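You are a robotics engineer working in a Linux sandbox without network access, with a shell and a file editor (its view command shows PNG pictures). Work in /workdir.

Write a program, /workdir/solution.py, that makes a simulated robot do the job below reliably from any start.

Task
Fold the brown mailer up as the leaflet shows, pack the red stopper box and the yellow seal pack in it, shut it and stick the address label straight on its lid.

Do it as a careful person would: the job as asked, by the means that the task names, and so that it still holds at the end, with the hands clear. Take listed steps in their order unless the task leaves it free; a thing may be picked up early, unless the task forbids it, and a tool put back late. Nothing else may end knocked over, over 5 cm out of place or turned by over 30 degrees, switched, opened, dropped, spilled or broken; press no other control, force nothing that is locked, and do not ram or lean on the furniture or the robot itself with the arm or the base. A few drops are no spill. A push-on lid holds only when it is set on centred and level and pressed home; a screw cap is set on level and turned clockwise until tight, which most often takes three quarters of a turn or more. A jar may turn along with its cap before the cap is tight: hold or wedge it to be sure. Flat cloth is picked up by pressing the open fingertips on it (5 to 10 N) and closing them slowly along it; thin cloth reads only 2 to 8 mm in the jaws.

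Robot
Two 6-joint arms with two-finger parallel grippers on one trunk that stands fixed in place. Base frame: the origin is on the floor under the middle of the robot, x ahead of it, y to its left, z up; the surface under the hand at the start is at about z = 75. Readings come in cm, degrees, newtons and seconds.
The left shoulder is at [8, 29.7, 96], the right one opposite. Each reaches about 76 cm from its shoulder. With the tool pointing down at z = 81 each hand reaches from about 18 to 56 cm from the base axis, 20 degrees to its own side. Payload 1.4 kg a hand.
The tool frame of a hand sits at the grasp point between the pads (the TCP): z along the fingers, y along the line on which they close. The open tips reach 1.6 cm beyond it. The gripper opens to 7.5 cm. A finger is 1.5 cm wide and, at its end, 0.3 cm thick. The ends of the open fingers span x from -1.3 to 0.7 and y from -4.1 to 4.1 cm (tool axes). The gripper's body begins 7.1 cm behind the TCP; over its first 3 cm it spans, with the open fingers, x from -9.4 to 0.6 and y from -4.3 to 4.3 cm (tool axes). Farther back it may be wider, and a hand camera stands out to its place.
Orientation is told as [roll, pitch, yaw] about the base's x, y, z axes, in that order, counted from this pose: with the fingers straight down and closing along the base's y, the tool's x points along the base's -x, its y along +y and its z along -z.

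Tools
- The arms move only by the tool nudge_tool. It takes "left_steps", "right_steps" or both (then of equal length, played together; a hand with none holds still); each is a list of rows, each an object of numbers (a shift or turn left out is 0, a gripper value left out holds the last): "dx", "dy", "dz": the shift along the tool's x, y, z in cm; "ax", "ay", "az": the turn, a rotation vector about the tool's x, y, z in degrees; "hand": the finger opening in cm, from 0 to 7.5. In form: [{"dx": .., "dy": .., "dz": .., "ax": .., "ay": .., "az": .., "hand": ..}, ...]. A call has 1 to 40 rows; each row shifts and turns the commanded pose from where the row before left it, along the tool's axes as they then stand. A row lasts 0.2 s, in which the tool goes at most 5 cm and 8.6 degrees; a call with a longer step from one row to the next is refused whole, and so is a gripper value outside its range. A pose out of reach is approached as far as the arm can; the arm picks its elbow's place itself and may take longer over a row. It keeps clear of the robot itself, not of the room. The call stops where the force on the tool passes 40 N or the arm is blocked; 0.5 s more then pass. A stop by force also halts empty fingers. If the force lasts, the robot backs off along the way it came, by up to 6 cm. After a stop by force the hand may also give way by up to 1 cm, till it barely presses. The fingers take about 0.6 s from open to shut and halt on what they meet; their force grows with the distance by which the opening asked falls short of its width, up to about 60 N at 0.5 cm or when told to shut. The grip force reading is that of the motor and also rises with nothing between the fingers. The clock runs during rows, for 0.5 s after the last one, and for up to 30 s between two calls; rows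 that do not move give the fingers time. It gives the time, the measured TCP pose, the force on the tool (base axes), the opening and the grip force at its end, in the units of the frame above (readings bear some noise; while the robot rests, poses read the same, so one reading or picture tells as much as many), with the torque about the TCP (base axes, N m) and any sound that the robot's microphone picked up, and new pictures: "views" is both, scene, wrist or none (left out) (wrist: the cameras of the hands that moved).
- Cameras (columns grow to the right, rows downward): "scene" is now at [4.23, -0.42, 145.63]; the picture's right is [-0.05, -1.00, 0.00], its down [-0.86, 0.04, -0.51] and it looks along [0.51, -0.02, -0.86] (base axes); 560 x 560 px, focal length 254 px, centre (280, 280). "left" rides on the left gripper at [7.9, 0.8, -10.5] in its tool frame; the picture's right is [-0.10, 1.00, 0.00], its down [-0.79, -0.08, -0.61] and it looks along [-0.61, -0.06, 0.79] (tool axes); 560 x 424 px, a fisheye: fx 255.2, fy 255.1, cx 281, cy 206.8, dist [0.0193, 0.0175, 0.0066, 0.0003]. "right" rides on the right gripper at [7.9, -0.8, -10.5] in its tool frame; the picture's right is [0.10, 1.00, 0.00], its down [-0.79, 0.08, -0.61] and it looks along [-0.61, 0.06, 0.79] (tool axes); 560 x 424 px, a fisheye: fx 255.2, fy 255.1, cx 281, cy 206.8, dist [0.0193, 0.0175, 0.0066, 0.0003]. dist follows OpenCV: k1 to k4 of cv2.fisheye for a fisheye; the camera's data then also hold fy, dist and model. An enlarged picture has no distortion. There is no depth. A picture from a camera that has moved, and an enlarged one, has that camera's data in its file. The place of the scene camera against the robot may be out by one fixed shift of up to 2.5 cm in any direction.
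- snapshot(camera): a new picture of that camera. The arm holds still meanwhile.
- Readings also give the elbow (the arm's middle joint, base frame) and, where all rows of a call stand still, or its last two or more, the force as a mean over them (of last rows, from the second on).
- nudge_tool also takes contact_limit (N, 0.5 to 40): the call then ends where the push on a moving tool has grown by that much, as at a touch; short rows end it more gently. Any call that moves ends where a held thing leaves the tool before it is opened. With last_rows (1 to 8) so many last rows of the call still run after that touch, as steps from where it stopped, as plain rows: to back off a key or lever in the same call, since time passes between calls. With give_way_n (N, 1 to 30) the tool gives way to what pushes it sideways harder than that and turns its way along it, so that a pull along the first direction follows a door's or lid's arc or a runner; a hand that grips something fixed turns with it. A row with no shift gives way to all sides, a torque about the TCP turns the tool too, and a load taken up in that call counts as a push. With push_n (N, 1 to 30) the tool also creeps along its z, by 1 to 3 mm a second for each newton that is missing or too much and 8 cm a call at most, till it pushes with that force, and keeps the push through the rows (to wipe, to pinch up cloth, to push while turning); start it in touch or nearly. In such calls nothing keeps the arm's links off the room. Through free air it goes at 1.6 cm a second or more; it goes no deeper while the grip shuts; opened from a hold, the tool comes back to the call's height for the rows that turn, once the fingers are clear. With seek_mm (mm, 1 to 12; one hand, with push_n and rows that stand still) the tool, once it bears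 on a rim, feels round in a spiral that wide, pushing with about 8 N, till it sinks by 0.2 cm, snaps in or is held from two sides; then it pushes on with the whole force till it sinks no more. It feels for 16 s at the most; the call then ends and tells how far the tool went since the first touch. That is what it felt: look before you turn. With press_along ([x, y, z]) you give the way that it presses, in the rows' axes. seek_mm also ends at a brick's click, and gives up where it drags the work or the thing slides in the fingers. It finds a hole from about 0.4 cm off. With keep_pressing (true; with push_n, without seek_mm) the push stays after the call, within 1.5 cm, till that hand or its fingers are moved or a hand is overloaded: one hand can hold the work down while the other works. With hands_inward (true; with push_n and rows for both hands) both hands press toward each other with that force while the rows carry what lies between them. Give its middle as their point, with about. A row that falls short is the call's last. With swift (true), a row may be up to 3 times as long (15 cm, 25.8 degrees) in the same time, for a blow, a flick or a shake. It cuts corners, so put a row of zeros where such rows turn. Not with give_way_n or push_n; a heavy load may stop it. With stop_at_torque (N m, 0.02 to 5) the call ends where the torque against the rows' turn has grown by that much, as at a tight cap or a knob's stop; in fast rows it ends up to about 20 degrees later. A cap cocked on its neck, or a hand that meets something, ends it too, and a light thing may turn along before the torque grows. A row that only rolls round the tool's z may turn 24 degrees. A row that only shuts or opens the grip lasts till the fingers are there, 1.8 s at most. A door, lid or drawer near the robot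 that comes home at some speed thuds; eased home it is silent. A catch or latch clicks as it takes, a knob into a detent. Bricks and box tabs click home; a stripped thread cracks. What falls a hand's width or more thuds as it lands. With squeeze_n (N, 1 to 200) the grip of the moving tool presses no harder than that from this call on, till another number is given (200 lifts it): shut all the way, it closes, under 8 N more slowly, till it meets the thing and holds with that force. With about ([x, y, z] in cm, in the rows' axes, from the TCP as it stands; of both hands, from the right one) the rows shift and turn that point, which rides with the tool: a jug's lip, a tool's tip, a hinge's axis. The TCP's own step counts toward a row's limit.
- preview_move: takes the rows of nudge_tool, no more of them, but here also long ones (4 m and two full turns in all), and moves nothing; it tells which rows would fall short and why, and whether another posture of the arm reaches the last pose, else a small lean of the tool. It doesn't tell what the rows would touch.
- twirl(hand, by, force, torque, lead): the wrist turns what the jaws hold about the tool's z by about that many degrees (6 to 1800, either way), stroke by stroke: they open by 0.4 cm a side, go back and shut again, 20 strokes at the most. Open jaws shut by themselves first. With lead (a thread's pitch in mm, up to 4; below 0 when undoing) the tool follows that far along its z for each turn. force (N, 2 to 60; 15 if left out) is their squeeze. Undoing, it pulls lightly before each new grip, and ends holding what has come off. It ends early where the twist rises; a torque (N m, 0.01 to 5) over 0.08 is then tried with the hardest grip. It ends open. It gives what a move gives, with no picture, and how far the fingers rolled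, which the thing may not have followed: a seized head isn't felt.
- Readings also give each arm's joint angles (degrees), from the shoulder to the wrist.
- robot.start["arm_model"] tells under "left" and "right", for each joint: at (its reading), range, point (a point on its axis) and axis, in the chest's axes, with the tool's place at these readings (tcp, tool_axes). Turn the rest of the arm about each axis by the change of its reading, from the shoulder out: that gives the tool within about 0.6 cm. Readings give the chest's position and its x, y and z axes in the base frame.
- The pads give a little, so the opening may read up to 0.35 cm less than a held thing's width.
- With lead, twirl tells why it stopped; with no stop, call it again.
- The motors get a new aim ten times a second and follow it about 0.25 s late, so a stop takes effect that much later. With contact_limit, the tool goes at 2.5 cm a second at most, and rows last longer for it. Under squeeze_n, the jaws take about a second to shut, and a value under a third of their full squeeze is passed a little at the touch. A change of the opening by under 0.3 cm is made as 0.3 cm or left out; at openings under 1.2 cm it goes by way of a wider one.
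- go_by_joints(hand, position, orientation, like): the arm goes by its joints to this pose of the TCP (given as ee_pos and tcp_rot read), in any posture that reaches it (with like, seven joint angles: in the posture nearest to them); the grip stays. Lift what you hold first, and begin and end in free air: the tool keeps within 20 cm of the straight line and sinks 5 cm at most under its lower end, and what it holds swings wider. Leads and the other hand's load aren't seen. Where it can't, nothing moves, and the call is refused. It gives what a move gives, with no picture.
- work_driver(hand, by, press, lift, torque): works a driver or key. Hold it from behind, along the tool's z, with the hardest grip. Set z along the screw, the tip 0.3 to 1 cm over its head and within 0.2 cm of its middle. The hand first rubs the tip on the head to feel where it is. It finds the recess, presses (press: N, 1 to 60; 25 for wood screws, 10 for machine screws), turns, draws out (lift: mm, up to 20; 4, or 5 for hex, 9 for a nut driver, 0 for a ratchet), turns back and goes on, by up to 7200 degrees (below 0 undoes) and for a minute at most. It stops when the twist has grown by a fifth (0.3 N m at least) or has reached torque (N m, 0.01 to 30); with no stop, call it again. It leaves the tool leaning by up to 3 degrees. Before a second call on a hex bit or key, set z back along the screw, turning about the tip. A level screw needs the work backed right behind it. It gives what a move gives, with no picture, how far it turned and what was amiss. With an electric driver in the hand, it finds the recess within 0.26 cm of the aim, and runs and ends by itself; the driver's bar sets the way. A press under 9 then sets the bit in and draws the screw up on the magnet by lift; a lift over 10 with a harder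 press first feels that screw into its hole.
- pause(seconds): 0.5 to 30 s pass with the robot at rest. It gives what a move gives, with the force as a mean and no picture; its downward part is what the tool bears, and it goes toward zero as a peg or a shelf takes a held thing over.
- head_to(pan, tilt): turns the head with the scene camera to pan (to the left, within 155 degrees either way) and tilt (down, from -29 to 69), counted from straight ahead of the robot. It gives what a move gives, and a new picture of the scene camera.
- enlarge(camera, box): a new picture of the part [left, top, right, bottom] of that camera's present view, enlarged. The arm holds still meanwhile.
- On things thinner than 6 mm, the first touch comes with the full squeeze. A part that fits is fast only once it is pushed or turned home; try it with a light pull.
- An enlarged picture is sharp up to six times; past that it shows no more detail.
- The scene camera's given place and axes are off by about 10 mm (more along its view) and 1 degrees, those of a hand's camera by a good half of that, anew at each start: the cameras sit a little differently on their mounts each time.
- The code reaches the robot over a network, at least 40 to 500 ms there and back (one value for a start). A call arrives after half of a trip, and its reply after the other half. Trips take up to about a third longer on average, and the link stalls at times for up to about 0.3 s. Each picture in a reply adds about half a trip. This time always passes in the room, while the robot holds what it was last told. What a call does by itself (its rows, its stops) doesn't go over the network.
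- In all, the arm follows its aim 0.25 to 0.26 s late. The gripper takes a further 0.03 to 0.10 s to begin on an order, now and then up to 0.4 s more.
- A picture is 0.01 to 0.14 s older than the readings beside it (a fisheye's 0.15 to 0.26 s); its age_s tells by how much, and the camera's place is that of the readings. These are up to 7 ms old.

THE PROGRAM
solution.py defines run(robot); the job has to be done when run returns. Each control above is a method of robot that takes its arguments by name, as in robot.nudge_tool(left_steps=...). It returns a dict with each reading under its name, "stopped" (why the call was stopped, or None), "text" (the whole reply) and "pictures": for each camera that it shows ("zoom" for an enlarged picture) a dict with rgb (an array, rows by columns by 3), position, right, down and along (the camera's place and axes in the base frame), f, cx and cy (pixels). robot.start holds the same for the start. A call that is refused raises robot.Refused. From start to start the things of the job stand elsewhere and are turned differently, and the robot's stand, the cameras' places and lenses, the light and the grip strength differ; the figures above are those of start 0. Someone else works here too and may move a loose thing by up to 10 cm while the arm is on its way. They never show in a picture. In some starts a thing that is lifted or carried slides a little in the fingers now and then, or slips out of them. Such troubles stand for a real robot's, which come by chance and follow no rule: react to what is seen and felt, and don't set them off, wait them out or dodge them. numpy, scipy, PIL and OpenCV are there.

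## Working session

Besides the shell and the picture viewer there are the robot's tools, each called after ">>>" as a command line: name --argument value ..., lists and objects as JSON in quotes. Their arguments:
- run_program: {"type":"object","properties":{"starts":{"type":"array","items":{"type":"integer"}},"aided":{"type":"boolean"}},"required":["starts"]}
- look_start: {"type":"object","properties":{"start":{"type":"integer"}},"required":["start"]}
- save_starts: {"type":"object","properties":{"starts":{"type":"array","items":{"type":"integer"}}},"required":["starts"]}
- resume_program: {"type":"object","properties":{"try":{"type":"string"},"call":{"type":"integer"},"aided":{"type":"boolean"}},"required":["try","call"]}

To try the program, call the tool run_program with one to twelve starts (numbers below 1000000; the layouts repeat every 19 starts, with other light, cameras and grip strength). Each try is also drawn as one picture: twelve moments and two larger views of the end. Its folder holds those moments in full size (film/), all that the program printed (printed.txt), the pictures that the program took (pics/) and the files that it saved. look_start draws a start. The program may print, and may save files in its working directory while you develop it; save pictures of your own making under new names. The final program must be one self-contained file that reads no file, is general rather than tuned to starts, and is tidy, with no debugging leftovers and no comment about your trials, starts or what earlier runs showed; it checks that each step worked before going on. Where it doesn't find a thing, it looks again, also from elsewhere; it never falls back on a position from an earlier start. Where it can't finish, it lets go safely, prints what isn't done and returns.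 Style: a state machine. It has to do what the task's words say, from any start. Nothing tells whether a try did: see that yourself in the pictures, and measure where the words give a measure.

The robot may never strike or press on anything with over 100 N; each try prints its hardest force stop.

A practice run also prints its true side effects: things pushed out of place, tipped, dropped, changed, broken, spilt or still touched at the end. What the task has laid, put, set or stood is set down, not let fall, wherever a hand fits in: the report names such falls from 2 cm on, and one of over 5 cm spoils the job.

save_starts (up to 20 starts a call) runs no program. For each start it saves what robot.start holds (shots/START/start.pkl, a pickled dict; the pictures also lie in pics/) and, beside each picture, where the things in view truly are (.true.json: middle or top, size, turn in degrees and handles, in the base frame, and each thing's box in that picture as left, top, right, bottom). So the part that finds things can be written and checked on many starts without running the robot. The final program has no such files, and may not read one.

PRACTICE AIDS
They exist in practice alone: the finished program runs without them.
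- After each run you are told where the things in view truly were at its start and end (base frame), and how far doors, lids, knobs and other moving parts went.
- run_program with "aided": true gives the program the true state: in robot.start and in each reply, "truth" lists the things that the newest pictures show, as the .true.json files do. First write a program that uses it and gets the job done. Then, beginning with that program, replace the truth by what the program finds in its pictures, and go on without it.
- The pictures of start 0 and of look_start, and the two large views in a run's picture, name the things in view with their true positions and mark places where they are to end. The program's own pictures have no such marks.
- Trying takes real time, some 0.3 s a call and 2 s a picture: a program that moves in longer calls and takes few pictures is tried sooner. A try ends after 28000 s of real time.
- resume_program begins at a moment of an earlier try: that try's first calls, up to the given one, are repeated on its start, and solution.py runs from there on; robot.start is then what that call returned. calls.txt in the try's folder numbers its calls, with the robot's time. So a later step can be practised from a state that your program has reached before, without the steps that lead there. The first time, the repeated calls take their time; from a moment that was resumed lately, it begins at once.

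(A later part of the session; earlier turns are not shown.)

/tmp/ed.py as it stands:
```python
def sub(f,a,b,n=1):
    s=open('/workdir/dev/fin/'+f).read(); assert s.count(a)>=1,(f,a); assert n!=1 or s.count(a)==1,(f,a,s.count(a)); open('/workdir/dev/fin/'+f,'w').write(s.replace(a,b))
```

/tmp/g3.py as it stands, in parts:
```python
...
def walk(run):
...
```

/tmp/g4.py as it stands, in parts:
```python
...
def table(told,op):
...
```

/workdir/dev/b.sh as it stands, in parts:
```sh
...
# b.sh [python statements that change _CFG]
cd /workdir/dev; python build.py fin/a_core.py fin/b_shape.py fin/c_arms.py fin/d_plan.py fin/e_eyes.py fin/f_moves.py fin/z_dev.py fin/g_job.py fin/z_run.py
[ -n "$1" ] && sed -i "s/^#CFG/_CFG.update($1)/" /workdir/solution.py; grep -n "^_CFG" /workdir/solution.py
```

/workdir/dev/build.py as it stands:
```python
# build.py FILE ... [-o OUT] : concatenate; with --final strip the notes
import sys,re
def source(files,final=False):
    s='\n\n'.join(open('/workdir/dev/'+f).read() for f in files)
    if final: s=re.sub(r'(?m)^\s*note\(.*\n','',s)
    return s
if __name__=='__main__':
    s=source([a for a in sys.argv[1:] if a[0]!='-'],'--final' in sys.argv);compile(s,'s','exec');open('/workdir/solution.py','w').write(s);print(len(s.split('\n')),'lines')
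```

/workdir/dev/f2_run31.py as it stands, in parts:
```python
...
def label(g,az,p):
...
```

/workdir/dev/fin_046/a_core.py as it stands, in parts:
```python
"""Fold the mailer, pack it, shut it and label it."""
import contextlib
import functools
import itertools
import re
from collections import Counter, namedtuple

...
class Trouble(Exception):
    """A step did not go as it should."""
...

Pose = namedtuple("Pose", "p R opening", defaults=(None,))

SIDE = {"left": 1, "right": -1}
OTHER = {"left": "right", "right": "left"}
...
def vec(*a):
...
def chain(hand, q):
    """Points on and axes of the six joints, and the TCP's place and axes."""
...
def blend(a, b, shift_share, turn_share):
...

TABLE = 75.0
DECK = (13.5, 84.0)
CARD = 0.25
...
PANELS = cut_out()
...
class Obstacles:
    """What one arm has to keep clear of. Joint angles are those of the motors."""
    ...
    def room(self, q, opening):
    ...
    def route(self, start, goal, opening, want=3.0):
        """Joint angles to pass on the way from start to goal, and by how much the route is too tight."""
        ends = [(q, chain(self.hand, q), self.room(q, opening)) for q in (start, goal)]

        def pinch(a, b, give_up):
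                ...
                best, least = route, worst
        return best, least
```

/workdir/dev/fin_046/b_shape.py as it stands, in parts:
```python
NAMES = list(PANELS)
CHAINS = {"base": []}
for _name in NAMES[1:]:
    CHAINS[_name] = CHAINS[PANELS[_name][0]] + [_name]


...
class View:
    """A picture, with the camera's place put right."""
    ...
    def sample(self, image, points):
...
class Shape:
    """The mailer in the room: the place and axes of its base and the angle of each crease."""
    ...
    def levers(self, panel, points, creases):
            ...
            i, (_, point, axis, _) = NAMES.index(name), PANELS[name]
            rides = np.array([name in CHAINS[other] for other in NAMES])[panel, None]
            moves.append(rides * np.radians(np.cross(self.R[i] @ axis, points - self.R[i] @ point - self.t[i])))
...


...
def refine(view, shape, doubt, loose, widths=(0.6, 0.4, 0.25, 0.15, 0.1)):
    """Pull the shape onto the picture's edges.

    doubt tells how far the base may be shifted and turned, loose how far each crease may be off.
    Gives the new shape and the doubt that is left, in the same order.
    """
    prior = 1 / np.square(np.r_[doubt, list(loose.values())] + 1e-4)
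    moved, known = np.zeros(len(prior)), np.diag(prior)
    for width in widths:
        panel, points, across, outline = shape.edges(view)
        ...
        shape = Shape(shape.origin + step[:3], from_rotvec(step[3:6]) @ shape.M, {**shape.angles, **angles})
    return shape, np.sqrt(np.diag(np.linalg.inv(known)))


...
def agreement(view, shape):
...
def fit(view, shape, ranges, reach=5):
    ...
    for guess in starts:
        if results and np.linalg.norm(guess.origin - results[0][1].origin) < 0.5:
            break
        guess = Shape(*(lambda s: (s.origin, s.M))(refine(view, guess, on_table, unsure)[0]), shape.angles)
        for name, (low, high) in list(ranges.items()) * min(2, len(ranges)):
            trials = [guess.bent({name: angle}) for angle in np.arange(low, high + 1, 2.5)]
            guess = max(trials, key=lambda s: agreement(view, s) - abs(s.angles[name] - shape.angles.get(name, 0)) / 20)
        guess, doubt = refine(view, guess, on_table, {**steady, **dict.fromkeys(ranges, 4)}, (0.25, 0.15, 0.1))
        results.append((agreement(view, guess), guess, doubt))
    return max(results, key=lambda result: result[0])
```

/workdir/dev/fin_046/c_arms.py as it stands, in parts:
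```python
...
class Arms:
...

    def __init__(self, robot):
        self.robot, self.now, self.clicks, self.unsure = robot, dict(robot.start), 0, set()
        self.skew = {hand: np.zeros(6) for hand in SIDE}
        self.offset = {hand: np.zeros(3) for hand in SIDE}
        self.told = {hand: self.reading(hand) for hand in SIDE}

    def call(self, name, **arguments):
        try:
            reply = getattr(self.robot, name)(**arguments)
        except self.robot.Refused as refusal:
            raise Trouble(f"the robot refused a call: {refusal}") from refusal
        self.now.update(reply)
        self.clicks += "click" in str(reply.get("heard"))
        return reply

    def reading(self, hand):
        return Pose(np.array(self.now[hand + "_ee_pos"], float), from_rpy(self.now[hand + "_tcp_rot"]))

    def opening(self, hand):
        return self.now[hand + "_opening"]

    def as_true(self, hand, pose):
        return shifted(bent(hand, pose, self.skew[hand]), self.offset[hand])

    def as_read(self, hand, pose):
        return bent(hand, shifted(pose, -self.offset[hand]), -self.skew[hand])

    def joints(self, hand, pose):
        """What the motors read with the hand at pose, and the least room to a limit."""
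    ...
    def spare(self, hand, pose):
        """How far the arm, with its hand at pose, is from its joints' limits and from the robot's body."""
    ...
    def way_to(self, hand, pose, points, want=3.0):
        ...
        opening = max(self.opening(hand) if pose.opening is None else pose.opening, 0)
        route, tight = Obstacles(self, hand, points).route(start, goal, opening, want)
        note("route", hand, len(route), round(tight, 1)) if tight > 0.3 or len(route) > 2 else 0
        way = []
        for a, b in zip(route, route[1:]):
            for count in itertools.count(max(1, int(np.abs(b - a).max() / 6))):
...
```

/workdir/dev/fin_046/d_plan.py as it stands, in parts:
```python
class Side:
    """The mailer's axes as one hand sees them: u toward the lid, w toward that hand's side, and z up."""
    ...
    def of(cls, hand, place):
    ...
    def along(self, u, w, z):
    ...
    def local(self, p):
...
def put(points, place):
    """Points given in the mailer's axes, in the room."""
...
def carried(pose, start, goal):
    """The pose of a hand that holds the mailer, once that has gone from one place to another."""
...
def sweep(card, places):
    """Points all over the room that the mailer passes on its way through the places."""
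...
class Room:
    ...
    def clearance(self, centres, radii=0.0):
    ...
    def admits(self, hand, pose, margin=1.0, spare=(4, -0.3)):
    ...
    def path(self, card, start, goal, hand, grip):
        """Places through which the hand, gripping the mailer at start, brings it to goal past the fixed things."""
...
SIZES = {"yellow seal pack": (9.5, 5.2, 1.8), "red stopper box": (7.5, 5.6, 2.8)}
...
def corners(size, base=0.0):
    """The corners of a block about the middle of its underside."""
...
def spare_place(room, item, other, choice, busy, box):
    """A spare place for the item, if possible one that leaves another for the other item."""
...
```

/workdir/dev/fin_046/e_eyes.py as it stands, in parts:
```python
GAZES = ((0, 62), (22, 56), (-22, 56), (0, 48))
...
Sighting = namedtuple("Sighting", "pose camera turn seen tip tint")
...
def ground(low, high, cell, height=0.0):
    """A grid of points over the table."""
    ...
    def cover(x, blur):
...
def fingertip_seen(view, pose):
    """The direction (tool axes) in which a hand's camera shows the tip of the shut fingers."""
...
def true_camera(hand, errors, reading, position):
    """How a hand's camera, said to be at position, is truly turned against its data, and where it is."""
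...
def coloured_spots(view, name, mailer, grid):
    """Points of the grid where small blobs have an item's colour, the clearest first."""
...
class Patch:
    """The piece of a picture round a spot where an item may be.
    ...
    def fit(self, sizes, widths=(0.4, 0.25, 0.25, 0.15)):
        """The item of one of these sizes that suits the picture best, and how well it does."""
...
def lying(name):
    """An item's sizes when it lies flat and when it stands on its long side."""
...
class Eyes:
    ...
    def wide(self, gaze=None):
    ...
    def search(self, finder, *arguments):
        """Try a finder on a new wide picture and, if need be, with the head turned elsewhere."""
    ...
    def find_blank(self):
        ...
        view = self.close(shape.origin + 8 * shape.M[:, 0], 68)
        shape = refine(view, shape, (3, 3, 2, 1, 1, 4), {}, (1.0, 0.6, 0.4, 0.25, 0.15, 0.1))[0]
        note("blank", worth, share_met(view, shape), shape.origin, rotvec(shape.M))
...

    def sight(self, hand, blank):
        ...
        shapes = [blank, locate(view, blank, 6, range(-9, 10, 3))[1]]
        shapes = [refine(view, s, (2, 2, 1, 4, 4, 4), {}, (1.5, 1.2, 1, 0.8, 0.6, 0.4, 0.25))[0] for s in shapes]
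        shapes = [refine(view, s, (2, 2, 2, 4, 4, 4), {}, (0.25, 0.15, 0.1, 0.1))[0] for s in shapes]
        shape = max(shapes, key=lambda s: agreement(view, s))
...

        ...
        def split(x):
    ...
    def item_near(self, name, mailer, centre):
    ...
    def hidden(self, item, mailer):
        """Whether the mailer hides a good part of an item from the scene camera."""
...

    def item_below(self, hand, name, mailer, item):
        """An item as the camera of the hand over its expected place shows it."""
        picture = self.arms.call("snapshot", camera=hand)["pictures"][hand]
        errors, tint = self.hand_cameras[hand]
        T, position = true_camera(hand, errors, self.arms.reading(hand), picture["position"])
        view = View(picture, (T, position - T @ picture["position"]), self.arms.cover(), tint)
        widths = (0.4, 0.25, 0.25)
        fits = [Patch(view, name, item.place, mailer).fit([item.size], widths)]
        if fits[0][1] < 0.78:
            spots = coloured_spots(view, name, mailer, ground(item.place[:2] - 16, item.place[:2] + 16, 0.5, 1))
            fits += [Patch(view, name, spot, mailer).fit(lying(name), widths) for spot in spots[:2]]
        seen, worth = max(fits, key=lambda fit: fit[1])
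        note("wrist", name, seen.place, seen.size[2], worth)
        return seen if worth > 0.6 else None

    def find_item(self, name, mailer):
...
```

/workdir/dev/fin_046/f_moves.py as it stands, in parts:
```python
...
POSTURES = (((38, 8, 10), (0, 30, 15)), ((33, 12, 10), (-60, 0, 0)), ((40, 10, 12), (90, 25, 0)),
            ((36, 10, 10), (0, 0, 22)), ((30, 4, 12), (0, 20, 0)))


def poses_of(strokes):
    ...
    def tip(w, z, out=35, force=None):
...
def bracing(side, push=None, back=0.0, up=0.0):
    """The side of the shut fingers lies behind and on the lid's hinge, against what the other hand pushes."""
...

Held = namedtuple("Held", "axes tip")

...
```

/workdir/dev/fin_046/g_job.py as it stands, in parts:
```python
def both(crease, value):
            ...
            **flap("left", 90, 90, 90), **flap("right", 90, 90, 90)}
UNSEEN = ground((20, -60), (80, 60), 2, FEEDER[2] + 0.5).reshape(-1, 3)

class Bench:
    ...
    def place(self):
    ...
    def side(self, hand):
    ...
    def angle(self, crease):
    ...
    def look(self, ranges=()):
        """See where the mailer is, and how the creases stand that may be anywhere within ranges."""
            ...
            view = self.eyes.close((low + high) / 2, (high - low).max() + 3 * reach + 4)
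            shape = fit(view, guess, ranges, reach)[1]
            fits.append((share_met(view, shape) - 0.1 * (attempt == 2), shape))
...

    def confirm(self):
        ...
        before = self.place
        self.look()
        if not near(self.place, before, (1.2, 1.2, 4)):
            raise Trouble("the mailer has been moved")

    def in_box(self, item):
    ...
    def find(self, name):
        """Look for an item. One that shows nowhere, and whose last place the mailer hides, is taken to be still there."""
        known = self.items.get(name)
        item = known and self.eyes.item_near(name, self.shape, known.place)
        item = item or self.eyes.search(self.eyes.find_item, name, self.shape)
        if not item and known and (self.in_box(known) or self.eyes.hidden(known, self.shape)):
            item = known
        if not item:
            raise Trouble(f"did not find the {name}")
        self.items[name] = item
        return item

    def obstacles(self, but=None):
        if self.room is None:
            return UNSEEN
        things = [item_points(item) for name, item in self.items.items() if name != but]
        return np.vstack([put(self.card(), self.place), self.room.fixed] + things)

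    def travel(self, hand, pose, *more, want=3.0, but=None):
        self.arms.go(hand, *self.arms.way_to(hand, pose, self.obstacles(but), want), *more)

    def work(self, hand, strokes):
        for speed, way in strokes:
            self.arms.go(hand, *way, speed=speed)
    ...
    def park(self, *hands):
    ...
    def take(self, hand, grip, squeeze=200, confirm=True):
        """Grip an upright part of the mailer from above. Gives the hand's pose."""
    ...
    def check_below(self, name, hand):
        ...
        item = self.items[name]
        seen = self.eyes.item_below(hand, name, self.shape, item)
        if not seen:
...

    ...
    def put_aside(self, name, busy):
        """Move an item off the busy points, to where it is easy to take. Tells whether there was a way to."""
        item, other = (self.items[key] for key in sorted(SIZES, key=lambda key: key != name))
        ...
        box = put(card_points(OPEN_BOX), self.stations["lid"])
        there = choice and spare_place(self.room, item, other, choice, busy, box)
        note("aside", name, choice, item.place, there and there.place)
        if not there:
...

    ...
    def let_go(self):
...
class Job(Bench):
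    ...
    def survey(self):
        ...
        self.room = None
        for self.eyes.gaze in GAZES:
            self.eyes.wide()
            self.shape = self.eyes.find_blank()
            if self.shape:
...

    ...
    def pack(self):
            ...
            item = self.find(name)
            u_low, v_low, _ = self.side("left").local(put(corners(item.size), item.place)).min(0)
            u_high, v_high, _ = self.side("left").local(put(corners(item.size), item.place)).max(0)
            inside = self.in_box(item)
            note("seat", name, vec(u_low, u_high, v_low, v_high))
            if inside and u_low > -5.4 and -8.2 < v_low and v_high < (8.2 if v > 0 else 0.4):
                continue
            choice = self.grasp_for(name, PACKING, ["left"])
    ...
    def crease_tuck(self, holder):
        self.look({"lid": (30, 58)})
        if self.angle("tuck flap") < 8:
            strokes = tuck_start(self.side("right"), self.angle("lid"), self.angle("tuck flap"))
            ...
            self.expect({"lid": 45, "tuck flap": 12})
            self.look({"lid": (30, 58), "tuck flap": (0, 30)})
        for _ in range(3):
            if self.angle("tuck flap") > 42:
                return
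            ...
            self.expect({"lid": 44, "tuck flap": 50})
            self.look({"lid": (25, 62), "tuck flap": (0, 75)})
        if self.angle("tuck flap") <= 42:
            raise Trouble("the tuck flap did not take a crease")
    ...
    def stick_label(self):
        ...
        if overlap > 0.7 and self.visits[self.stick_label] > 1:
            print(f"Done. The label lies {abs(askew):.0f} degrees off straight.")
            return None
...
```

```bash
cd /workdir/dev; cat > /tmp/e1.py <<'E'
exec(open('/tmp/ed.py').read())
sub('e_eyes.py','''    def item_below(self, hand, name, mailer, item):
        """An item as the camera of the hand over its expected place shows it."""
        picture = self.arms.call("snapshot", camera=hand)["pictures"][hand]
        errors, tint = self.hand_cameras[hand]
        T, position = true_camera(hand, errors, self.arms.reading(hand), picture["position"])
        view = View(picture, (T, position - T @ picture["position"]), self.arms.cover(), tint)
        widths = (0.4, 0.25, 0.25)
        fits = [Patch(view, name, item.place, mailer).fit([item.size], widths)]
        if fits[0][1] < 0.78:
            spots = coloured_spots(view, name, mailer, ground(item.place[:2] - 16, item.place[:2] + 16, 0.5, 1))
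            fits += [Patch(view, name, spot, mailer).fit(lying(name), widths) for spot in spots[:2]]
        seen, worth = max(fits, key=lambda fit: fit[1])
        note("wrist", name, seen.place, seen.size[2], worth)
        return seen if worth > 0.6 else None
''','''    def item_from(self, hand, name, mailer, expected=None):
        """An item as a hand's camera shows it: near its expected place or, with none, anywhere on the table."""
        picture = self.arms.call("snapshot", camera=hand)["pictures"][hand]
        errors, tint = self.hand_cameras[hand]
        T, position = true_camera(hand, errors, self.arms.reading(hand), picture["position"])
        view = View(picture, (T, position - T @ picture["position"]), self.arms.cover(), tint)
        fits, area, widths = [(None, 0)], ((15, -15), (90, 60)), (0.4, 0.25, 0.25)
        if expected:
            fits.append(Patch(view, name, expected.place, mailer).fit([expected.size], widths))
            area = expected.place[:2] - 16, expected.place[:2] + 16
        if fits[-1][1] < 0.78:
            spots = coloured_spots(view, name, mailer, ground(*area, 0.5, 1))
            fits += [Patch(view, name, spot, mailer).fit(lying(name), widths) for spot in spots[:3]]
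        seen, worth = max(fits, key=lambda fit: fit[1])
        note("wrist", name, seen and seen.place, seen and seen.size[2], worth)
        return seen if worth > 0.6 else None

    def shadow(self, points):
        """Where on the table the points hide things from the scene camera."""
        rays = points - self.overview.position
        return self.overview.position + rays * (TABLE + 1.5 - self.overview.position[2]) / rays[:, 2:]
''')
sub('g_job.py','self.eyes.item_below(hand, name, self.shape, item)','self.eyes.item_from(hand, name, self.shape, item)')
sub('g_job.py','''        """Look for an item. One that shows nowhere, and whose last place the mailer hides, is taken to be still there."""
        known = self.items.get(name)
        item = known and self.eyes.item_near(name, self.shape, known.place)
        item = item or self.eyes.search(self.eyes.find_item, name, self.shape)
        if not item and known and (self.in_box(known) or self.eyes.hidden(known, self.shape)):
            item = known
        if not item:
            raise Trouble(f"did not find the {name}")
        self.items[name] = item
        return item
''','''        """Look for an item. One that shows nowhere, and whose last place the mailer hides, is taken to be still there."""
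        known = self.items.get(name)
        item = known and self.eyes.item_near(name, self.shape, known.place)
        item = item or self.eyes.search(self.eyes.find_item, name, self.shape) or self.peek(name)
        if not item and known and (self.in_box(known) or self.eyes.hidden(known, self.shape)):
            item = known
        if not item:
            raise Trouble(f"did not find the {name}")
        self.items[name] = item
        return item

    def peek(self, name):
        """Look for an item with the left hand's camera, which sees behind the mailer too."""
        item = None
        for spot, lean in LOOKOUTS:
            pose = Side.of("left", np.zeros(3)).tip(spot, lean)
            if not item and (self.room is None or self.room.admits("left", pose, 3)):
                self.travel("left", pose)
                item = self.eyes.item_from("left", name, self.shape)
        self.park("left")
        return item
''')
sub('f_moves.py','''            ((36, 10, 10), (0, 0, 22)), ((30, 4, 12), (0, 20, 0)))
''','''            ((36, 10, 10), (0, 0, 22)), ((30, 4, 12), (0, 20, 0)))
LOOKOUTS = (((54, 33, 23), (40, 20, 23)), ((38, 33, 25), (0, 0, 15)))
''')
sub('g_job.py','''        there = choice and spare_place(self.room, item, other, choice, busy, box)
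        note(''','''        options = (np.vstack([busy, self.eyes.shadow(box)]), busy) if choice else ()
        there = next(filter(None, (spare_place(self.room, item, other, choice, points, box) for points in options)), None)
        note(''')
sub('g_job.py','"""Move an item off the busy points, to where it is easy to take. Tells whether there was a way to."""','"""Move an item off the busy points, to where it is easy to see and take. Tells whether there was a way to."""')
sub('g_job.py','''        self.look({"lid": (30, 58)})
        if self.angle("tuck flap") < 8:''','''        self.look()
        if self.angle("tuck flap") < 8:''')
sub('g_job.py','''self.look({"lid": (30, 58), "tuck flap": (0, 30)})''','''self.look({"lid": (38, 52), "tuck flap": (0, 20)})''')
E
python /tmp/e1.py; cd /workdir/runs; for d in 04[56]_start*; do awk '/== shut_lid 1/{f=1} /== stick/{f=0} f' $d/log.txt | grep "  T \|look" | grep -B1 "tuck flap" | grep -v wing | sed 's/.*look [0-9.]* \[[^ ]*//; s/.*T .*\(tuck [-0-9]*\).*/T\1/; s/.*  T .*//' | tr '\n' ' ' | tr -s ' -'; echo; done | cut -c1-160
```

```text
- Ttuck 15 lid 46 tuck flap 9 Ttuck 54 lid 43 tuck flap 42 Ttuck 60 lid 43 tuck flap 57 


- Ttuck 16 lid 44 tuck flap 13 Ttuck 55 lid 40 tuck flap 74 

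- Ttuck 15 lid 44 tuck flap 13 Ttuck 56 lid 43 tuck flap 62 

- Ttuck 14 lid 44 tuck flap 15 Ttuck 55 lid 43 tuck flap 46 
- Ttuck 15 lid 46 tuck flap 15 Ttuck 54 lid 46 tuck flap 46 
- Ttuck 14 lid 47 tuck flap 11 Ttuck 54 lid 44 tuck flap 45 
- Ttuck 15 lid 46 tuck flap 13 Ttuck 54 lid 44 tuck flap 48 

- Ttuck 16 lid 44 tuck flap 13 Ttuck 54 lid 44 tuck flap 72 
- Ttuck 16 lid 46 tuck flap 10 Ttuck 55 lid 44 tuck flap 46 
- Ttuck 15 lid 44 tuck flap 13 Ttuck 55 lid 44 tuck flap 51 
- Ttuck 14 lid 47 tuck flap 12 Ttuck 53 lid 43 tuck flap 61 
- Ttuck 16 lid 44 tuck flap 13 Ttuck 54 lid 43 tuck flap 48 
- Ttuck 1 - Ttuck 17 lid 43 tuck flap 10 Ttuck 55 lid 41 tuck flap 52 

- Ttuck 16 lid 44 tuck flap 12 Ttuck 55 lid 41 tuck flap 61 
- Ttuck 15 lid 46 tuck flap 11 Ttuck 54 lid 43 tuck flap 50 
- Ttuck 14 lid 46 tuck flap 13 Ttuck 53 lid 43 tuck flap 72 
- Ttuck 15 lid 46 tuck flap 11 Ttuck 54 lid 43 tuck flap 46 
- Ttuck 0 - Ttuck 16 lid 44 tuck flap 13 Ttuck 55 lid 43 tuck flap 52 
```

```bash
cd /workdir/dev; cat > /tmp/e2.py <<'E'
exec(open('/tmp/ed.py').read())
sub('g_job.py','''self.look({"lid": (25, 62), "tuck flap": (0, 75)})''','''self.look({"lid": (25, 62), "tuck flap": (0, 60)})''')
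sub('g_job.py','''            if self.angle("tuck flap") > 42:''','''            if self.angle("tuck flap") > 39:''')
sub('g_job.py','''        if self.angle("tuck flap") <= 42:''','''        if self.angle("tuck flap") <= 39:''')
E
python /tmp/e2.py; cat > /tmp/sum.py <<'E'
import sys,glob,re,pickle,numpy as np
for d in sorted(glob.glob('/workdir/runs/%s_start*'%sys.argv[1])):
    t=open(d+'/log.txt').read();v={}
    for n,k in re.findall(r'== (\w+) (\d+)',t): v[n]=k
    L=pickle.load(open(d+'/log.pkl','rb'));k=int(d.split('start')[1])
    F=max((np.linalg.norm(r[h+'_ft_force']),i) for i,(n,a,r) in enumerate(L) for h in('left','right'))
    print(k,'L%d'%(k%19),''.join(v.values()),'aside',len(re.findall(' aside .*\]\n',t)),'shove',t.count(' shove '),'lag',t.count(' lag '),'clicks',t.count('click'),'Fmax %.0f@%d'%F,'tight',[x for x in re.findall(r'route \w+ \d+ ([\d.]+)',t) if float(x)>1.5],re.findall(r'in hand (.*)',t),re.findall(r'on lid (.*)',t)[1:],'T',len(re.findall('TROUBLE',t)))
E
python /tmp/sum.py 046
```

```text
761 L1 142322422 aside 0 shove 1 lag 6 clicks 4 Fmax 20@104 tight [] ['-0.67 -0.49 2.40 0.86'] ['0.45 0.13 -0.30 0.98'] T 1
762 L2 142322522 aside 2 shove 0 lag 6 clicks 4 Fmax 24@222 tight [] ['-1.53 -0.41 -0.75 0.82'] ['0.68 -0.17 -0.60 0.96'] T 0
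763 L3 162322322 aside 1 shove 3 lag 6 clicks 4 Fmax 20@145 tight [] ['-0.53 -0.22 1.93 0.85'] ['0.75 -0.14 0.74 0.98'] T 0
764 L4 142322322 aside 0 shove 0 lag 6 clicks 4 Fmax 22@236 tight [] ['-1.51 -0.68 3.06 0.82'] ['0.78 -0.13 -0.02 0.97'] T 0
766 L6 142322422 aside 1 shove 0 lag 6 clicks 4 Fmax 20@132 tight [] ['-0.59 0.02 7.58 0.86'] ['0.56 0.08 -0.31 0.98'] T 0
767 L7 132322332 aside 2 shove 0 lag 6 clicks 4 Fmax 19@119 tight [] ['-1.47 -0.58 3.58 0.85'] ['0.70 -0.36 -0.40 0.97'] T 1
769 L9 1423223 aside 3 shove 0 lag 0 clicks 4 Fmax 19@115 tight [] [] [] T 4
770 L10 142322322 aside 2 shove 0 lag 6 clicks 4 Fmax 19@133 tight [] ['-1.26 -0.81 1.59 0.83'] ['0.97 -0.08 0.01 0.97'] T 0
771 L11 132322522 aside 2 shove 0 lag 6 clicks 4 Fmax 21@107 tight [] ['-1.37 -0.83 -3.71 0.83'] ['0.40 -0.05 2.33 0.97'] T 0
775 L15 142322422 aside 1 shove 1 lag 6 clicks 4 Fmax 20@118 tight [] ['-2.21 -0.30 3.58 0.85'] ['0.64 0.10 -0.57 0.97'] T 0
777 L17 142322322 aside 2 shove 0 lag 6 clicks 4 Fmax 20@140 tight [] ['-1.29 -0.69 2.28 0.83'] ['0.54 0.01 0.47 0.96'] T 0
778 L18 142322332 aside 2 shove 0 lag 6 clicks 4 Fmax 20@138 tight [] ['-1.18 -0.69 3.12 0.86'] ['0.57 -0.29 -0.84 0.97'] T 1/tmp/sum.py:7: SyntaxWarning: invalid escape sequence '\]'
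  print(k,'L%d'%(k%19),''.join(v.values()),'aside',len(re.findall(' aside .*\]\n',t)),'shove',t.count(' shove '),'lag',t.count(' lag '),'clicks',t.count('click'),'Fmax %.0f@%d'%F,'tight',[x for x in re.findall(r'route \w+ \d+ ([\d.]+)',t) if float(x)>1.5],re.findall(r'in hand (.*)',t),re.findall(r'on lid (.*)',t)[1:],'T',len(re.findall('TROUBLE',t)))
```

```bash
cd /workdir/runs; sed -i "s/re.findall(' aside/re.findall(r' aside/" /tmp/sum.py; grep -n "" 045_start573/log.txt | sed -n '18,85p' | grep -v "  T \|item\|route" | cut -d: -f2- | cut -c1-170
```

```text
14    . r t33 tip [33.0,-12.2,85.1] F [-0.8,-0.6,0.4] o 0.00
15 sight right 0.75 [0.9,-0.9,-2.3] [-0.9,0.1,-0.5]
16    . r t40 tip [40.0,-9.9,87.2] F [0.6,-0.9,0.4] o 0.00
17 sight right 0.71 [1.1,0.1,-1.8] [-0.8,1.0,-0.4]
18    . r t44 tip [22.1,-40.2,98.4] F [2.9,-0.9,1.7] o 0.00
19   look 0.81 [43.4,2.0,-112.8]
19 calibrated left [-0.0,-0.0,0.0,-1.4,0.2,1.6] [-0.7,0.1,-0.0] [-0.4,-0.7,-0.1] [-0.4,0.2,0.8] [0.5,-0.5,0.4] 1.98
19 calibrated right [-0.0,-0.0,0.0,-1.1,-0.5,1.7] [-0.6,-0.4,-0.1] [0.0,-0.1,0.1] [-0.2,-0.3,0.5] [0.5,-0.5,0.4] 1.98
21 label 1.05 [54.9,-35.8,-21.7] 0.98
25 stations [35.0,2.0,0.0] [43.0,2.0,0.0] [36.0,0.0,0.0] [43.0,7.0,0.0] [39.0,0.0,0.0] [43.0,7.0,0.0]
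25 == fold_back_ears 1 t 51.20
26    . l t54 tip [21.9,39.6,98.4] F [-1.1,0.5,-0.7] o 0.00
27    . r t55 tip [22.0,-39.8,98.5] F [1.1,-0.8,0.5] o 0.00
28   look 0.81 [44.0,1.6,-112.4] left back ear 1 right back ear -1
28 shove (('front', 1), ('tuck', -1)) [36.3,11.3,-4.8]
29 aside yellow seal pack ('left', Grasp(lean=30, back=0, askew=0, roll=0, end=0)) [39.7,36.6,28.4] [53.5,38.0,-30.4]
30    . l t60 tip [39.8,36.2,80.2] F [0.4,-0.7,1.3] o 7.50
31 below yellow seal pack [39.7,36.6,28.4] [-0.1,0.3,0.6] 0.87
32    . l t62 tip [39.7,36.7,75.9] F [-1.0,-0.5,0.8] o 7.50
33    . l t63 tip [39.6,36.6,75.7] F [1.4,-0.2,-0.8] o 7.50
34    . l t65 tip [39.6,36.6,75.6] F [1.8,0.3,0.3] o 5.02
35    . l t67 tip [39.1,36.5,80.8] F [-0.6,0.8,-1.8] o 5.02
36    . l t70 tip [53.5,37.5,81.2] F [-4.2,-1.0,-0.1] o 5.02
37    . l t70 tip [53.7,37.8,81.3] F [-2.3,-0.9,0.5] o 5.02
38    . l t72 tip [54.0,38.0,76.7] F [1.3,1.5,1.0] o 5.02
39    . l t73 tip [53.7,37.8,75.9] F [-0.2,-0.4,0.0] o 5.02
40    . l t74 tip [53.7,37.8,75.8] F [-0.6,-0.2,-0.1] o 7.22
41    . l t75 tip [53.4,37.8,80.7] F [-0.5,0.4,-1.4] o 7.22
42    . l t78 tip [22.4,39.4,98.9] F [-1.3,-0.8,-0.6] o 0.00
43 aside red stopper box ('left', Grasp(lean=30, back=0, askew=0, roll=0, end=0)) [55.3,21.1,11.6] [64.0,30.5,-39.5]
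44    . l t83 tip [55.4,21.2,80.4] F [-4.7,1.0,1.0] o 7.50
45    . l t84 tip [55.6,21.2,80.3] F [0.8,0.3,0.0] o 7.50
46    . l t85 tip [55.4,21.2,80.0] F [0.9,0.8,0.1] o 7.50
47 below red stopper box [55.3,21.1,11.6] [-0.2,0.2,0.0] 0.88
48    . l t86 tip [55.2,21.3,75.5] F [-2.0,1.1,0.6] o 7.50
49    . l t88 tip [55.2,21.2,75.5] F [-2.1,0.8,1.7] o 5.47
50    . l t90 tip [55.0,21.4,80.5] F [-0.1,-0.6,-1.5] o 5.47
51    . l t93 tip [64.1,30.1,81.3] F [-7.8,0.0,0.5] o 5.47
52    . l t94 tip [64.1,30.2,76.8] F [0.9,0.2,0.0] o 5.47
53    . l t95 tip [64.1,30.4,75.5] F [-1.3,-1.0,0.0] o 5.47
54    . l t96 tip [64.2,30.3,75.7] F [-2.0,-0.5,0.5] o 5.47
55    . l t97 tip [64.3,30.3,75.7] F [0.0,0.3,0.4] o 7.46
56    . l t98 tip [64.2,30.3,80.5] F [2.1,0.9,-0.7] o 7.46
57    . l t102 tip [22.4,39.5,98.4] F [2.2,0.5,1.7] o 0.00
58    . l t108 tip [64.0,2.9,80.3] F [-6.5,2.8,-0.3] o 0.00
59    . r t111 tip [24.8,-18.8,80.0] F [-0.2,0.1,1.0] o 0.00
60   look 0.78 [44.0,1.6,-112.4]
61    . l t112 tip [64.2,2.8,77.1] F [1.7,-1.1,0.1] o 0.00
61    . r t112 tip [24.7,-18.7,76.5] F [0.4,-0.6,1.6] o 0.00
62    . l t117 tip [62.3,2.6,75.1] F [4.5,2.1,4.7] o 0.00
62    . r t117 tip [26.4,-18.2,75.2] F [-1.8,-0.2,4.7] o 0.00
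63   !! stopped stopped in row 38 (right hand): the force on the tool passed its limit at 40 N (the readings are from after the stop); the commanded pose is now the measu
63    . l t125 tip [39.5,26.2,75.1] F [-2.1,0.5,0.5] o 0.00
63    . r t125 tip [53.5,-12.6,75.3] F [0.3,-0.1,-0.1] o 0.00
63 TROUBLE stopped in row 38 (right hand): the force on the tool passed its limit at 40 N (the readings are from after the stop); the commanded pose is now the measured o
64    . r t125 tip [53.7,-12.6,75.2] F [1.1,-0.3,1.8] o 0.00
65    . r t128 tip [52.5,-12.5,83.4] F [-1.1,-0.2,-0.5] o 0.00
66    . l t128 tip [39.2,26.3,75.2] F [1.3,0.2,0.9] o 0.00
67    . l t131 tip [38.6,26.4,83.8] F [0.0,0.2,-0.1] o 0.00
68    . r t136 tip [22.2,-39.9,97.4] F [2.4,-0.3,0.5] o 0.00
69 anchored right [-0.1,-0.0,-0.1]
```

```bash
cd /workdir/dev; cat > /tmp/w3.py <<'E'
import sys,glob;sys.argv=sys.argv[:1]
exec(open('/workdir/dev/rp.py').read().split("if __name__")[0])
SHOW=('  look',)
J,L=survey('045_start573');R=J.arms.robot
print([(i,n,a) for i,(n,a,r) in enumerate(L) if i>68 and n in('head_to','enlarge')][:6])
for i,(n,a,r) in enumerate(L):
    if i>68 and n=='enlarge' and a['box'][2]-a['box'][0]>220:
        print([ (t['centre'],t['yaw']+90) for t in r['truth'] if t['name']=='brown mailer'])
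        pic=r['pictures']['zoom'];J.arms.now.update(r)
        J.eyes.wide=lambda: J.eyes.view(pic);J.eyes.close=lambda *a: J.eyes.view(pic)
        t=time.time();J.look(both('back ear',(0,110)));print(time.time()-t);break
E
python /tmp/w3.py 2>&1 | cut -c1-400
```

```text
       look 0.81 [43.4,2.0,-112.8]
[(71, 'enlarge', {'camera': 'scene', 'box': [193, 165, 401, 373]}), (72, 'enlarge', {'camera': 'scene', 'box': [148, 120, 446, 418]}), (73, 'enlarge', {'camera': 'scene', 'box': [193, 165, 401, 373]}), (74, 'enlarge', {'camera': 'scene', 'box': [148, 120, 446, 418]}), (75, 'enlarge', {'camera': 'scene', 'box': [193, 165, 401, 373]}), (76, 'enlarge', {'camera': 'scene', 'box': [148, 120, 446, 418]}
[([37.7, 9.0, 75.2], -29.0)]
       look 0.46 [37.5,8.8,-29.7] left back ear 4 right back ear 0
4.687047719955444
```

```bash
cd /workdir/dev; cat > /tmp/lint.py <<'E'
import ast,re,sys,collections
sys.path.insert(0,'/workdir/dev')
from build import source
F=['fin/%s.py'%f for f in 'a_core b_shape c_arms d_plan e_eyes f_moves g_job'.split()]
s=source(F,True);T=ast.parse(s)
use=collections.Counter()
for n in ast.walk(T):
    if isinstance(n,ast.Name) and isinstance(n.ctx,ast.Load): use[n.id]+=1
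    if isinstance(n,ast.Attribute): use[n.attr]+=isinstance(n.ctx,ast.Load)
defs=[]
for n in ast.walk(T):
    if isinstance(n,(ast.FunctionDef,ast.ClassDef)): defs.append(n.name)
    if isinstance(n,(ast.Import,ast.ImportFrom)): defs+=[a.asname or a.name for a in n.names]
    if isinstance(n,ast.Attribute) and isinstance(n.ctx,ast.Store): defs.append(n.attr)
for n in T.body:
    if isinstance(n,ast.Assign): defs+=[x.id for t in n.targets for x in ast.walk(t) if isinstance(x,ast.Name)]
print('unused',sorted({d for d in defs if not use[d] and d[:2]!='__'}))
for f in ast.walk(T):
    if isinstance(f,ast.FunctionDef):
        st={x.id for x in ast.walk(f) if isinstance(x,ast.Name) and isinstance(x.ctx,ast.Store)}|{a.arg for a in f.args.args}
        ld={x.id for x in ast.walk(f) if isinstance(x,ast.Name) and isinstance(x.ctx,ast.Load)}
        if st-ld-{'_','self','cls'}: print('local',f.name,st-ld-{'_','self','cls'})
import builtins
known=set(dir(builtins))|set(defs)|{x.id for x in ast.walk(T) if isinstance(x,ast.Name) and isinstance(x.ctx,ast.Store)}|{x.arg for x in ast.walk(T) if isinstance(x,ast.arg)}|{x.name for x in ast.walk(T) if isinstance(x,ast.ExceptHandler)}
print('undefined',{x.id for x in ast.walk(T) if isinstance(x,ast.Name)}-known)
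for f in F:
    for i,l in enumerate(open('/workdir/dev/'+f),1):
        if len(l.rstrip('\n'))>120 and 'note(' not in l: print(f[4],i,l.rstrip())
E
python /tmp/lint.py
```

```text
unused []
local way_to {'tight'}
local pack {'u_high'}
local stick_label {'u', 'v'}
undefined set()
c 107             ends += [{hand: blend(last[hand], goals[hand], x, x) for hand in ways} for x in np.arange(1, count + 1) / count]
d 94         checks = [[(hand, pose) for pose in poses] + [(OTHER[hand], pose) for pose in other] for hand, poses, other in needs]
d 119             room = self.clearance(sweep(card, [start, via, goal])) if self.admits(hand, carried(grip, start, via)) else -1
d 264     """Places off the busy points where the item can be set down and later taken for packing, roomy and near ones first."""
e 117         bright = np.clip((light - min(np.median(light) + 0.1, 5.3)) / 0.15, 0, 1) * (view.sample(view.brown, grid) < 0.7)
e 246         return Sighting(pose, view.position, T, T @ (view.position - shape.origin), fingertip_seen(view, pose), view.tint)
f 173     way = [side.tip((-0.5, w, z), (0, out, 32), opening, -1, (0, -inward, up)) for w, z, out, opening, inward, up in rising]
f 244     return [(1.5, [bracing(side, None, 1, 5), bracing(side, None, 1.5, 0.5)]), (0.6, [bracing(side), bracing(side, 1.5)])]
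f 260     bend = [pinch(lid + (45 - lid) * x, tuck + (36 - tuck) * x, force=1.5 * min(1, 2 * x)) for x in np.linspace(0, 1, 5)]
f 320     """The hand round the label's free end, and how it then has the label: its axes in the tool's, and the fingertips."""
g 71         """Look for an item. One that shows nowhere, and whose last place the mailer hides, is taken to be still there."""
g 267         there = next(filter(None, (spare_place(self.room, item, other, choice, points, box) for points in options)), None)
g 341         "roll_right_side": "the right wall", "pack": "packing", "shut_lid": "shutting the lid", "stick_label": "the label"}
```

```bash
cd /workdir/dev; cat > /tmp/e3.py <<'E'
exec(open('/tmp/ed.py').read())
sub('c_arms.py','''            ends += [{hand: blend(last[hand], goals[hand], x, x) for hand in ways} for x in np.arange(1, count + 1) / count]
''','''            shares = np.arange(1, count + 1) / count
            ends += [{hand: blend(last[hand], goals[hand], share, share) for hand in ways} for share in shares]
''')
sub('c_arms.py','''        route, tight = Obstacles(self, hand, points).route(start, goal, opening, want)
        note("route", hand, len(route), round(tight, 1)) if tight > 0.3 or len(route) > 2 else 0
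        way = []
''','''        route, way = Obstacles(self, hand, points).route(start, goal, opening, want), []
''')
sub('a_core.py','''        """Joint angles to pass on the way from start to goal, and by how much the route is too tight."""''','''        """Joint angles to pass on the way from start to goal, with the wanted room (cm) or as much as there is."""''')
sub('a_core.py','''        return best, least''','''        note("route", self.hand, len(best), round(least, 1)) if least > 0.3 else 0
        return best''')
sub('d_plan.py','''        checks = [[(hand, pose) for pose in poses] + [(OTHER[hand], pose) for pose in other] for hand, poses, other in needs]
        return (all(self.arms.joints(hand, pose)[1] > spare[0] for hand, pose in itertools.chain(*checks))
                and all(self.admits(hand, pose, 1, spare) for hand, pose in itertools.chain(*checks))
''','''        checks = [(hand, pose) for hand, poses, _ in needs for pose in poses]
        checks += [(OTHER[hand], pose) for hand, _, other in needs for pose in other]
        return (all(self.arms.joints(hand, pose)[1] > spare[0] for hand, pose in checks)
                and all(self.admits(hand, pose, 1, spare) for hand, pose in checks)
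''')
sub('d_plan.py','''            room = self.clearance(sweep(card, [start, via, goal])) if self.admits(hand, carried(grip, start, via)) else -1
''','''            in_reach = self.admits(hand, carried(grip, start, via))
            room = self.clearance(sweep(card, [start, via, goal])) if in_reach else -1
''')
sub('d_plan.py','"""Places off the busy points where the item can be set down and later taken for packing, roomy and near ones first."""','"""Places off the busy points where the item can be set down and taken for packing, roomy and near ones first."""')
sub('e_eyes.py','''        bright = np.clip((light - min(np.median(light) + 0.1, 5.3)) / 0.15, 0, 1) * (view.sample(view.brown, grid) < 0.7)
''','''        bright = np.clip((light - min(np.median(light) + 0.1, 5.3)) / 0.15, 0, 1)
        bright *= view.sample(view.brown, grid) < 0.7
''')
sub('e_eyes.py','''        return Sighting(pose, view.position, T, T @ (view.position - shape.origin), fingertip_seen(view, pose), view.tint)
''','''        seen = T @ (view.position - shape.origin)
        return Sighting(pose, view.position, T, seen, fingertip_seen(view, pose), view.tint)
''')
sub('f_moves.py','''    way = [side.tip((-0.5, w, z), (0, out, 32), opening, -1, (0, -inward, up)) for w, z, out, opening, inward, up in rising]
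''','''    way = [side.tip((-0.5, w, z), (0, out, 32), opening, -1, (0, -inward, up))
           for w, z, out, opening, inward, up in rising]
''')
sub('f_moves.py','''    return [(1.5, [bracing(side, None, 1, 5), bracing(side, None, 1.5, 0.5)]), (0.6, [bracing(side), bracing(side, 1.5)])]
''','''    return [(1.5, [bracing(side, None, 1, 5), bracing(side, None, 1.5, 0.5)]),
            (0.6, [bracing(side), bracing(side, 1.5)])]
''')
sub('f_moves.py','''    bend = [pinch(lid + (45 - lid) * x, tuck + (36 - tuck) * x, force=1.5 * min(1, 2 * x)) for x in np.linspace(0, 1, 5)]
''','''    bend = [pinch(lid + (45 - lid) * x, tuck + (36 - tuck) * x, force=min(1.5, 3 * x)) for x in np.linspace(0, 1, 5)]
''')
sub('f_moves.py','''"""The hand round the label's free end, and how it then has the label: its axes in the tool's, and the fingertips."""''','''"""The hand round the label's free end, and how it then holds the label."""''')
sub('f_moves.py','''Held = namedtuple("Held", "axes tip")''','''Held = namedtuple("Held", "axes tip")  # the label's axes in the tool's, and the fingertips' place on the label''')
sub('g_job.py','''"""Look for an item. One that shows nowhere, and whose last place the mailer hides, is taken to be still there."""''','''"""Look for an item. One that shows nowhere is taken to be where it was, if the mailer hides that place."""''')
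sub('g_job.py','''        options = (np.vstack([busy, self.eyes.shadow(box)]), busy) if choice else ()
        there = next(filter(None, (spare_place(self.room, item, other, choice, points, box) for points in options)), None)
''','''        there = choice and (spare_place(self.room, item, other, choice, np.vstack([busy, self.eyes.shadow(box)]), box)
                            or spare_place(self.room, item, other, choice, busy, box))
''')
sub('g_job.py','''    def __init__(self, robot):
        super().__init__(robot)
        self.visits, self.latched = Counter(), set()

    def run(self):
        state = self.survey
        while state:
            self.visits[state] += 1
            note("==", state.__name__, self.visits[state], "t", self.arms.now["time"])
            if self.visits[state] > self.TRIES.get(state.__name__, 6):
                steps = list(self.LEFT_TO_DO)
                print("Not done:", "; ".join(self.LEFT_TO_DO[step] for step in steps[steps.index(state.__name__):]))
                return
            try:
                self.park()
                state = state()
            except (Trouble, ValueError, IndexError, TypeError, cv2.error) as trouble:
                print(f"Trouble in {state.__name__}: {trouble}")
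                note("TROUBLE", trouble, "" if isinstance(trouble, Trouble) else __import__("traceback").format_exc())
                self.let_go()

    TRIES = {"survey": 3, "fold_back_ears": 14, "fold_front_ears": 7, "pack": 10}
    LEFT_TO_DO = {
        "survey": "finding the things", "fold_back_ears": "the back ears", "raise_front_wall": "the front wall",
        "fold_front_ears": "the front ears", "roll_left_side": "the back and left walls",
        "roll_right_side": "the right wall", "pack": "packing", "shut_lid": "shutting the lid", "stick_label": "the label"}
''','''    STATES = {  # what each state sees to, and how often it may be entered
        "survey": ("finding the things", 4),
        "fold_back_ears": ("the back ears", 16),
        "raise_front_wall": ("the front wall", 7),
        "fold_front_ears": ("the front ears", 8),
        "roll_left_side": ("the back and left walls", 7),
        "roll_right_side": ("the right wall", 6),
        "pack": ("packing", 14),
        "shut_lid": ("shutting the lid", 7),
        "stick_label": ("the label", 6),
    }

    def __init__(self, robot):
        super().__init__(robot)
        self.visits, self.latched = Counter(), set()

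    def run(self):
        state = self.survey
        while state:
            name = state.__name__
            self.visits[state] += 1
            note("==", name, self.visits[state], "t", self.arms.now["time"])
            if self.visits[state] > self.STATES[name][1]:
                self.give_up(name)
                return
            try:
                self.park()
                state = state()
            except (Trouble, *FAILED_FITS) as trouble:
                print(f"Trouble in {name}: {trouble}")
                note("TROUBLE", trouble, "" if isinstance(trouble, Trouble) else __import__("traceback").format_exc())
                self.let_go()

    def give_up(self, name):
        self.let_go()
        undone = list(self.STATES.values())[list(self.STATES).index(name):]
        print("Not done:", "; ".join(step for step, _ in undone))
''')
sub('g_job.py','''UNSEEN = ground(''','''FAILED_FITS = (ValueError, IndexError, cv2.error)  # what a fit raises when its picture shows nothing to fit
UNSEEN = ground(''')
sub('g_job.py','''            u_low, v_low, _ = self.side("left").local(put(corners(item.size), item.place)).min(0)
            u_high, v_high, _ = self.side("left").local(put(corners(item.size), item.place)).max(0)
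            inside = self.in_box(item)
            note("seat", name, vec(u_low, u_high, v_low, v_high))
            if inside and u_low > -5.4 and -8.2 < v_low and v_high < (8.2 if v > 0 else 0.4):
''','''            along, across, _ = self.side("left").local(put(corners(item.size), item.place)).T
            inside = self.in_box(item)
            note("seat", name, vec(along.min(), along.max(), across.min(), across.max()))
            if inside and along.min() > -5.4 and across.min() > -8.2 and across.max() < (8.2 if v > 0 else 0.4):
''')
sub('g_job.py','''            print(f"Done. The label lies {abs(askew):.0f} degrees off straight.")''','''            print(f"Done. The label lies {abs(askew):.0f} degrees off straight, {np.hypot(u, v):.1f} cm from its mark.")''')
sub('g_job.py','''        for self.eyes.gaze in GAZES:
            self.eyes.wide()
''','''        for gaze in GAZES:
            self.eyes.gaze = gaze
            self.eyes.wide()
''')
sub('b_shape.py','''        guess = Shape(*(lambda s: (s.origin, s.M))(refine(view, guess, on_table, unsure)[0]), shape.angles)
''','''        placed = refine(view, guess, on_table, unsure)
        guess = Shape(placed.origin, placed.M, shape.angles)
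''')
sub('b_shape.py','''        guess, doubt = refine(view, guess, on_table, {**steady, **dict.fromkeys(ranges, 4)}, (0.25, 0.15, 0.1))
        results.append((agreement(view, guess), guess, doubt))
    return max(results, key=lambda result: result[0])''','''        results.append(refine(view, guess, on_table, {**steady, **dict.fromkeys(ranges, 4)}, (0.25, 0.15, 0.1)))
    return max(results, key=lambda result: agreement(view, result))''')
sub('b_shape.py','results[0][1].origin','results[0].origin')
sub('b_shape.py','''    doubt tells how far the base may be shifted and turned, loose how far each crease may be off.
    Gives the new shape and the doubt that is left, in the same order.
''','''    doubt tells how far the base may be shifted and turned, loose how far each crease may be off.
''')
sub('b_shape.py','    moved, known = np.zeros(len(prior)), np.diag(prior)\n','    moved = np.zeros(len(prior))\n')
sub('b_shape.py','    return shape, np.sqrt(np.diag(np.linalg.inv(known)))','    return shape')
sub('g_job.py','shape = fit(view, guess, ranges, reach)[1]','shape = fit(view, guess, ranges, reach)')
sub('e_eyes.py','(1.0, 0.6, 0.4, 0.25, 0.15, 0.1))[0]','(1.0, 0.6, 0.4, 0.25, 0.15, 0.1))')
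sub('e_eyes.py','(1.5, 1.2, 1, 0.8, 0.6, 0.4, 0.25))[0] for','(1.5, 1.2, 1, 0.8, 0.6, 0.4, 0.25)) for')
sub('e_eyes.py','(0.25, 0.15, 0.1, 0.1))[0] for','(0.25, 0.15, 0.1, 0.1)) for')
sub('b_shape.py','''NAMES = list(PANELS)
CHAINS = {"base": []}
for _name in NAMES[1:]:
    CHAINS[_name] = CHAINS[PANELS[_name][0]] + [_name]
''','''# ---- Fitting the mailer's shape to a picture ----

NAMES = list(PANELS)


def creases_to(name):
    """The creases that lie between the base and a panel."""
    return creases_to(PANELS[name][0]) + [name] if name != "base" else []
''')
sub('b_shape.py','name in CHAINS[other]','name in creases_to(other)')
def head(f,t):
    p='/workdir/dev/fin/'+f;s=open(p).read();open(p,'w').write('# ---- %s ----\n\n'%t+s)
head('c_arms.py','Moving the arms');head('d_plan.py','Planning where and how to work');head('e_eyes.py','Finding things');head('f_moves.py',"The hands' strokes");head('g_job.py','The job')
sub('a_core.py','Pose = namedtuple("Pose", "p R opening", defaults=(None,))\n','# ---- Poses and kinematics ----\n\nPose = namedtuple("Pose", "p R opening", defaults=(None,))\n')
sub('a_core.py','TABLE = 75.0\n','# ---- The shapes of the mailer and of the robot ----\n\nTABLE = 75.0\n')
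sub('a_core.py','"""Fold the mailer, pack it, shut it and label it."""','''"""Fold the mailer, pack it, shut it and label it.

The cameras find the mailer by fitting a model of its hinged panels to their pictures. Each step is a set of strokes
given in the mailer's own axes, made at a place on the table where both arms have room. The state machine is the
class Job at the end of the file. Lengths are in cm, angles in degrees and forces in newtons.
"""''')
E
python /tmp/e3.py; python /tmp/lint.py; grep -n "refine(\|fit(" fin/*.py | cut -c1-150; cat >> fin/z_run.py <<'E'
_note2 = note
def note(*a):
    _note2(*a)
    if a[:3] == ('==', 'pack', 1) and _CFG.get('peek'):
        for n in SIZES:
            r = _JOB[0].peek(n); _note('PEEK', n, r and r.place, _JOB[0].items[n].place)
E
./id.sh
```

```text
unused []
undefined set()
fin/b_shape.py:163:def refine(view, shape, doubt, loose, widths=(0.6, 0.4, 0.25, 0.15, 0.1)):
fin/b_shape.py:223:def fit(view, shape, ranges, reach=5):
fin/b_shape.py:233:        placed = refine(view, guess, on_table, unsure)
fin/b_shape.py:238:        results.append(refine(view, guess, on_table, {**steady, **dict.fromkeys(ranges, 4)}, (0.25, 0.15, 0.1)))
fin/d_plan.py:152:def pegs_fit(room, pair, place, margin, out=0.0):
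fin/d_plan.py:170:        if pegs_fit(room, pair, place, 0, 2.5):
fin/d_plan.py:172:                if not pegs_fit(room, pair, step, margin):
fin/e_eyes.py:67:def sighting_misfit(hand, errors, sightings, origin, M):
fin/e_eyes.py:158:    def fit(self, sizes, widths=(0.4, 0.25, 0.25, 0.15)):
fin/e_eyes.py:228:        shape = refine(view, shape, (3, 3, 2, 1, 1, 4), {}, (1.0, 0.6, 0.4, 0.25, 0.15, 0.1))
fin/e_eyes.py:242:        shapes = [refine(view, s, (2, 2, 1, 4, 4, 4), {}, (1.5, 1.2, 1, 0.8, 0.6, 0.4, 0.25)) for s in shapes]
fin/e_eyes.py:243:        shapes = [refine(view, s, (2, 2, 2, 4, 4, 4), {}, (0.25, 0.15, 0.1, 0.1)) for s in shapes]
fin/e_eyes.py:257:        def misfit(x):
fin/e_eyes.py:259:                sighting_misfit(hand, errors, sightings[hand], blank.origin + (x[0], x[1], 0), turn(EZ, x[2]))
fin/e_eyes.py:266:            note("calibrated", hand, *errors, x[:3], np.abs(misfit(x)).max())
fin/e_eyes.py:272:            item, worth = Patch(self.close(vec(*centre[:2], TABLE), 26), name, centre, mailer).fit(lying(name))
fin/e_eyes.py:291:            fits.append(Patch(view, name, expected.place, mailer).fit([expected.size], widths))
fin/e_eyes.py:295:            fits += [Patch(view, name, spot, mailer).fit(lying(name), widths) for spot in spots[:3]]
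fin/e_eyes.py:308:        fits = [Patch(self.overview, name, spot, mailer).fit(lying(name)[:1], ()) for spot in spots[:5]]
fin/g_job.py:53:            shape = fit(view, guess, ranges, reach)

 0;  plan 0.7s;  t 846 cpu 18 bodyr shut_lid/fold_wings/lower_lid -0.4;
 1;  plan 1.3s; shove (('back', 1), ('front', -1)) [35,2,0];  t 863 cpu 16 ;
 2;TB
 3;TB
 4;  plan 2.5s; scoop right ('right', 35); t 844 cpu 20 ;
 5;TB
 6;TB
 7;TB
 8;TB
 9;TB
 10;TB
 11;TB
 12;TB
 13;  plan 39.7s; scoop left ('left', 35); t 869 cpu 54 ;
 14;TB
 15;TB
 16;TB
 17;TB
 18;TB
```

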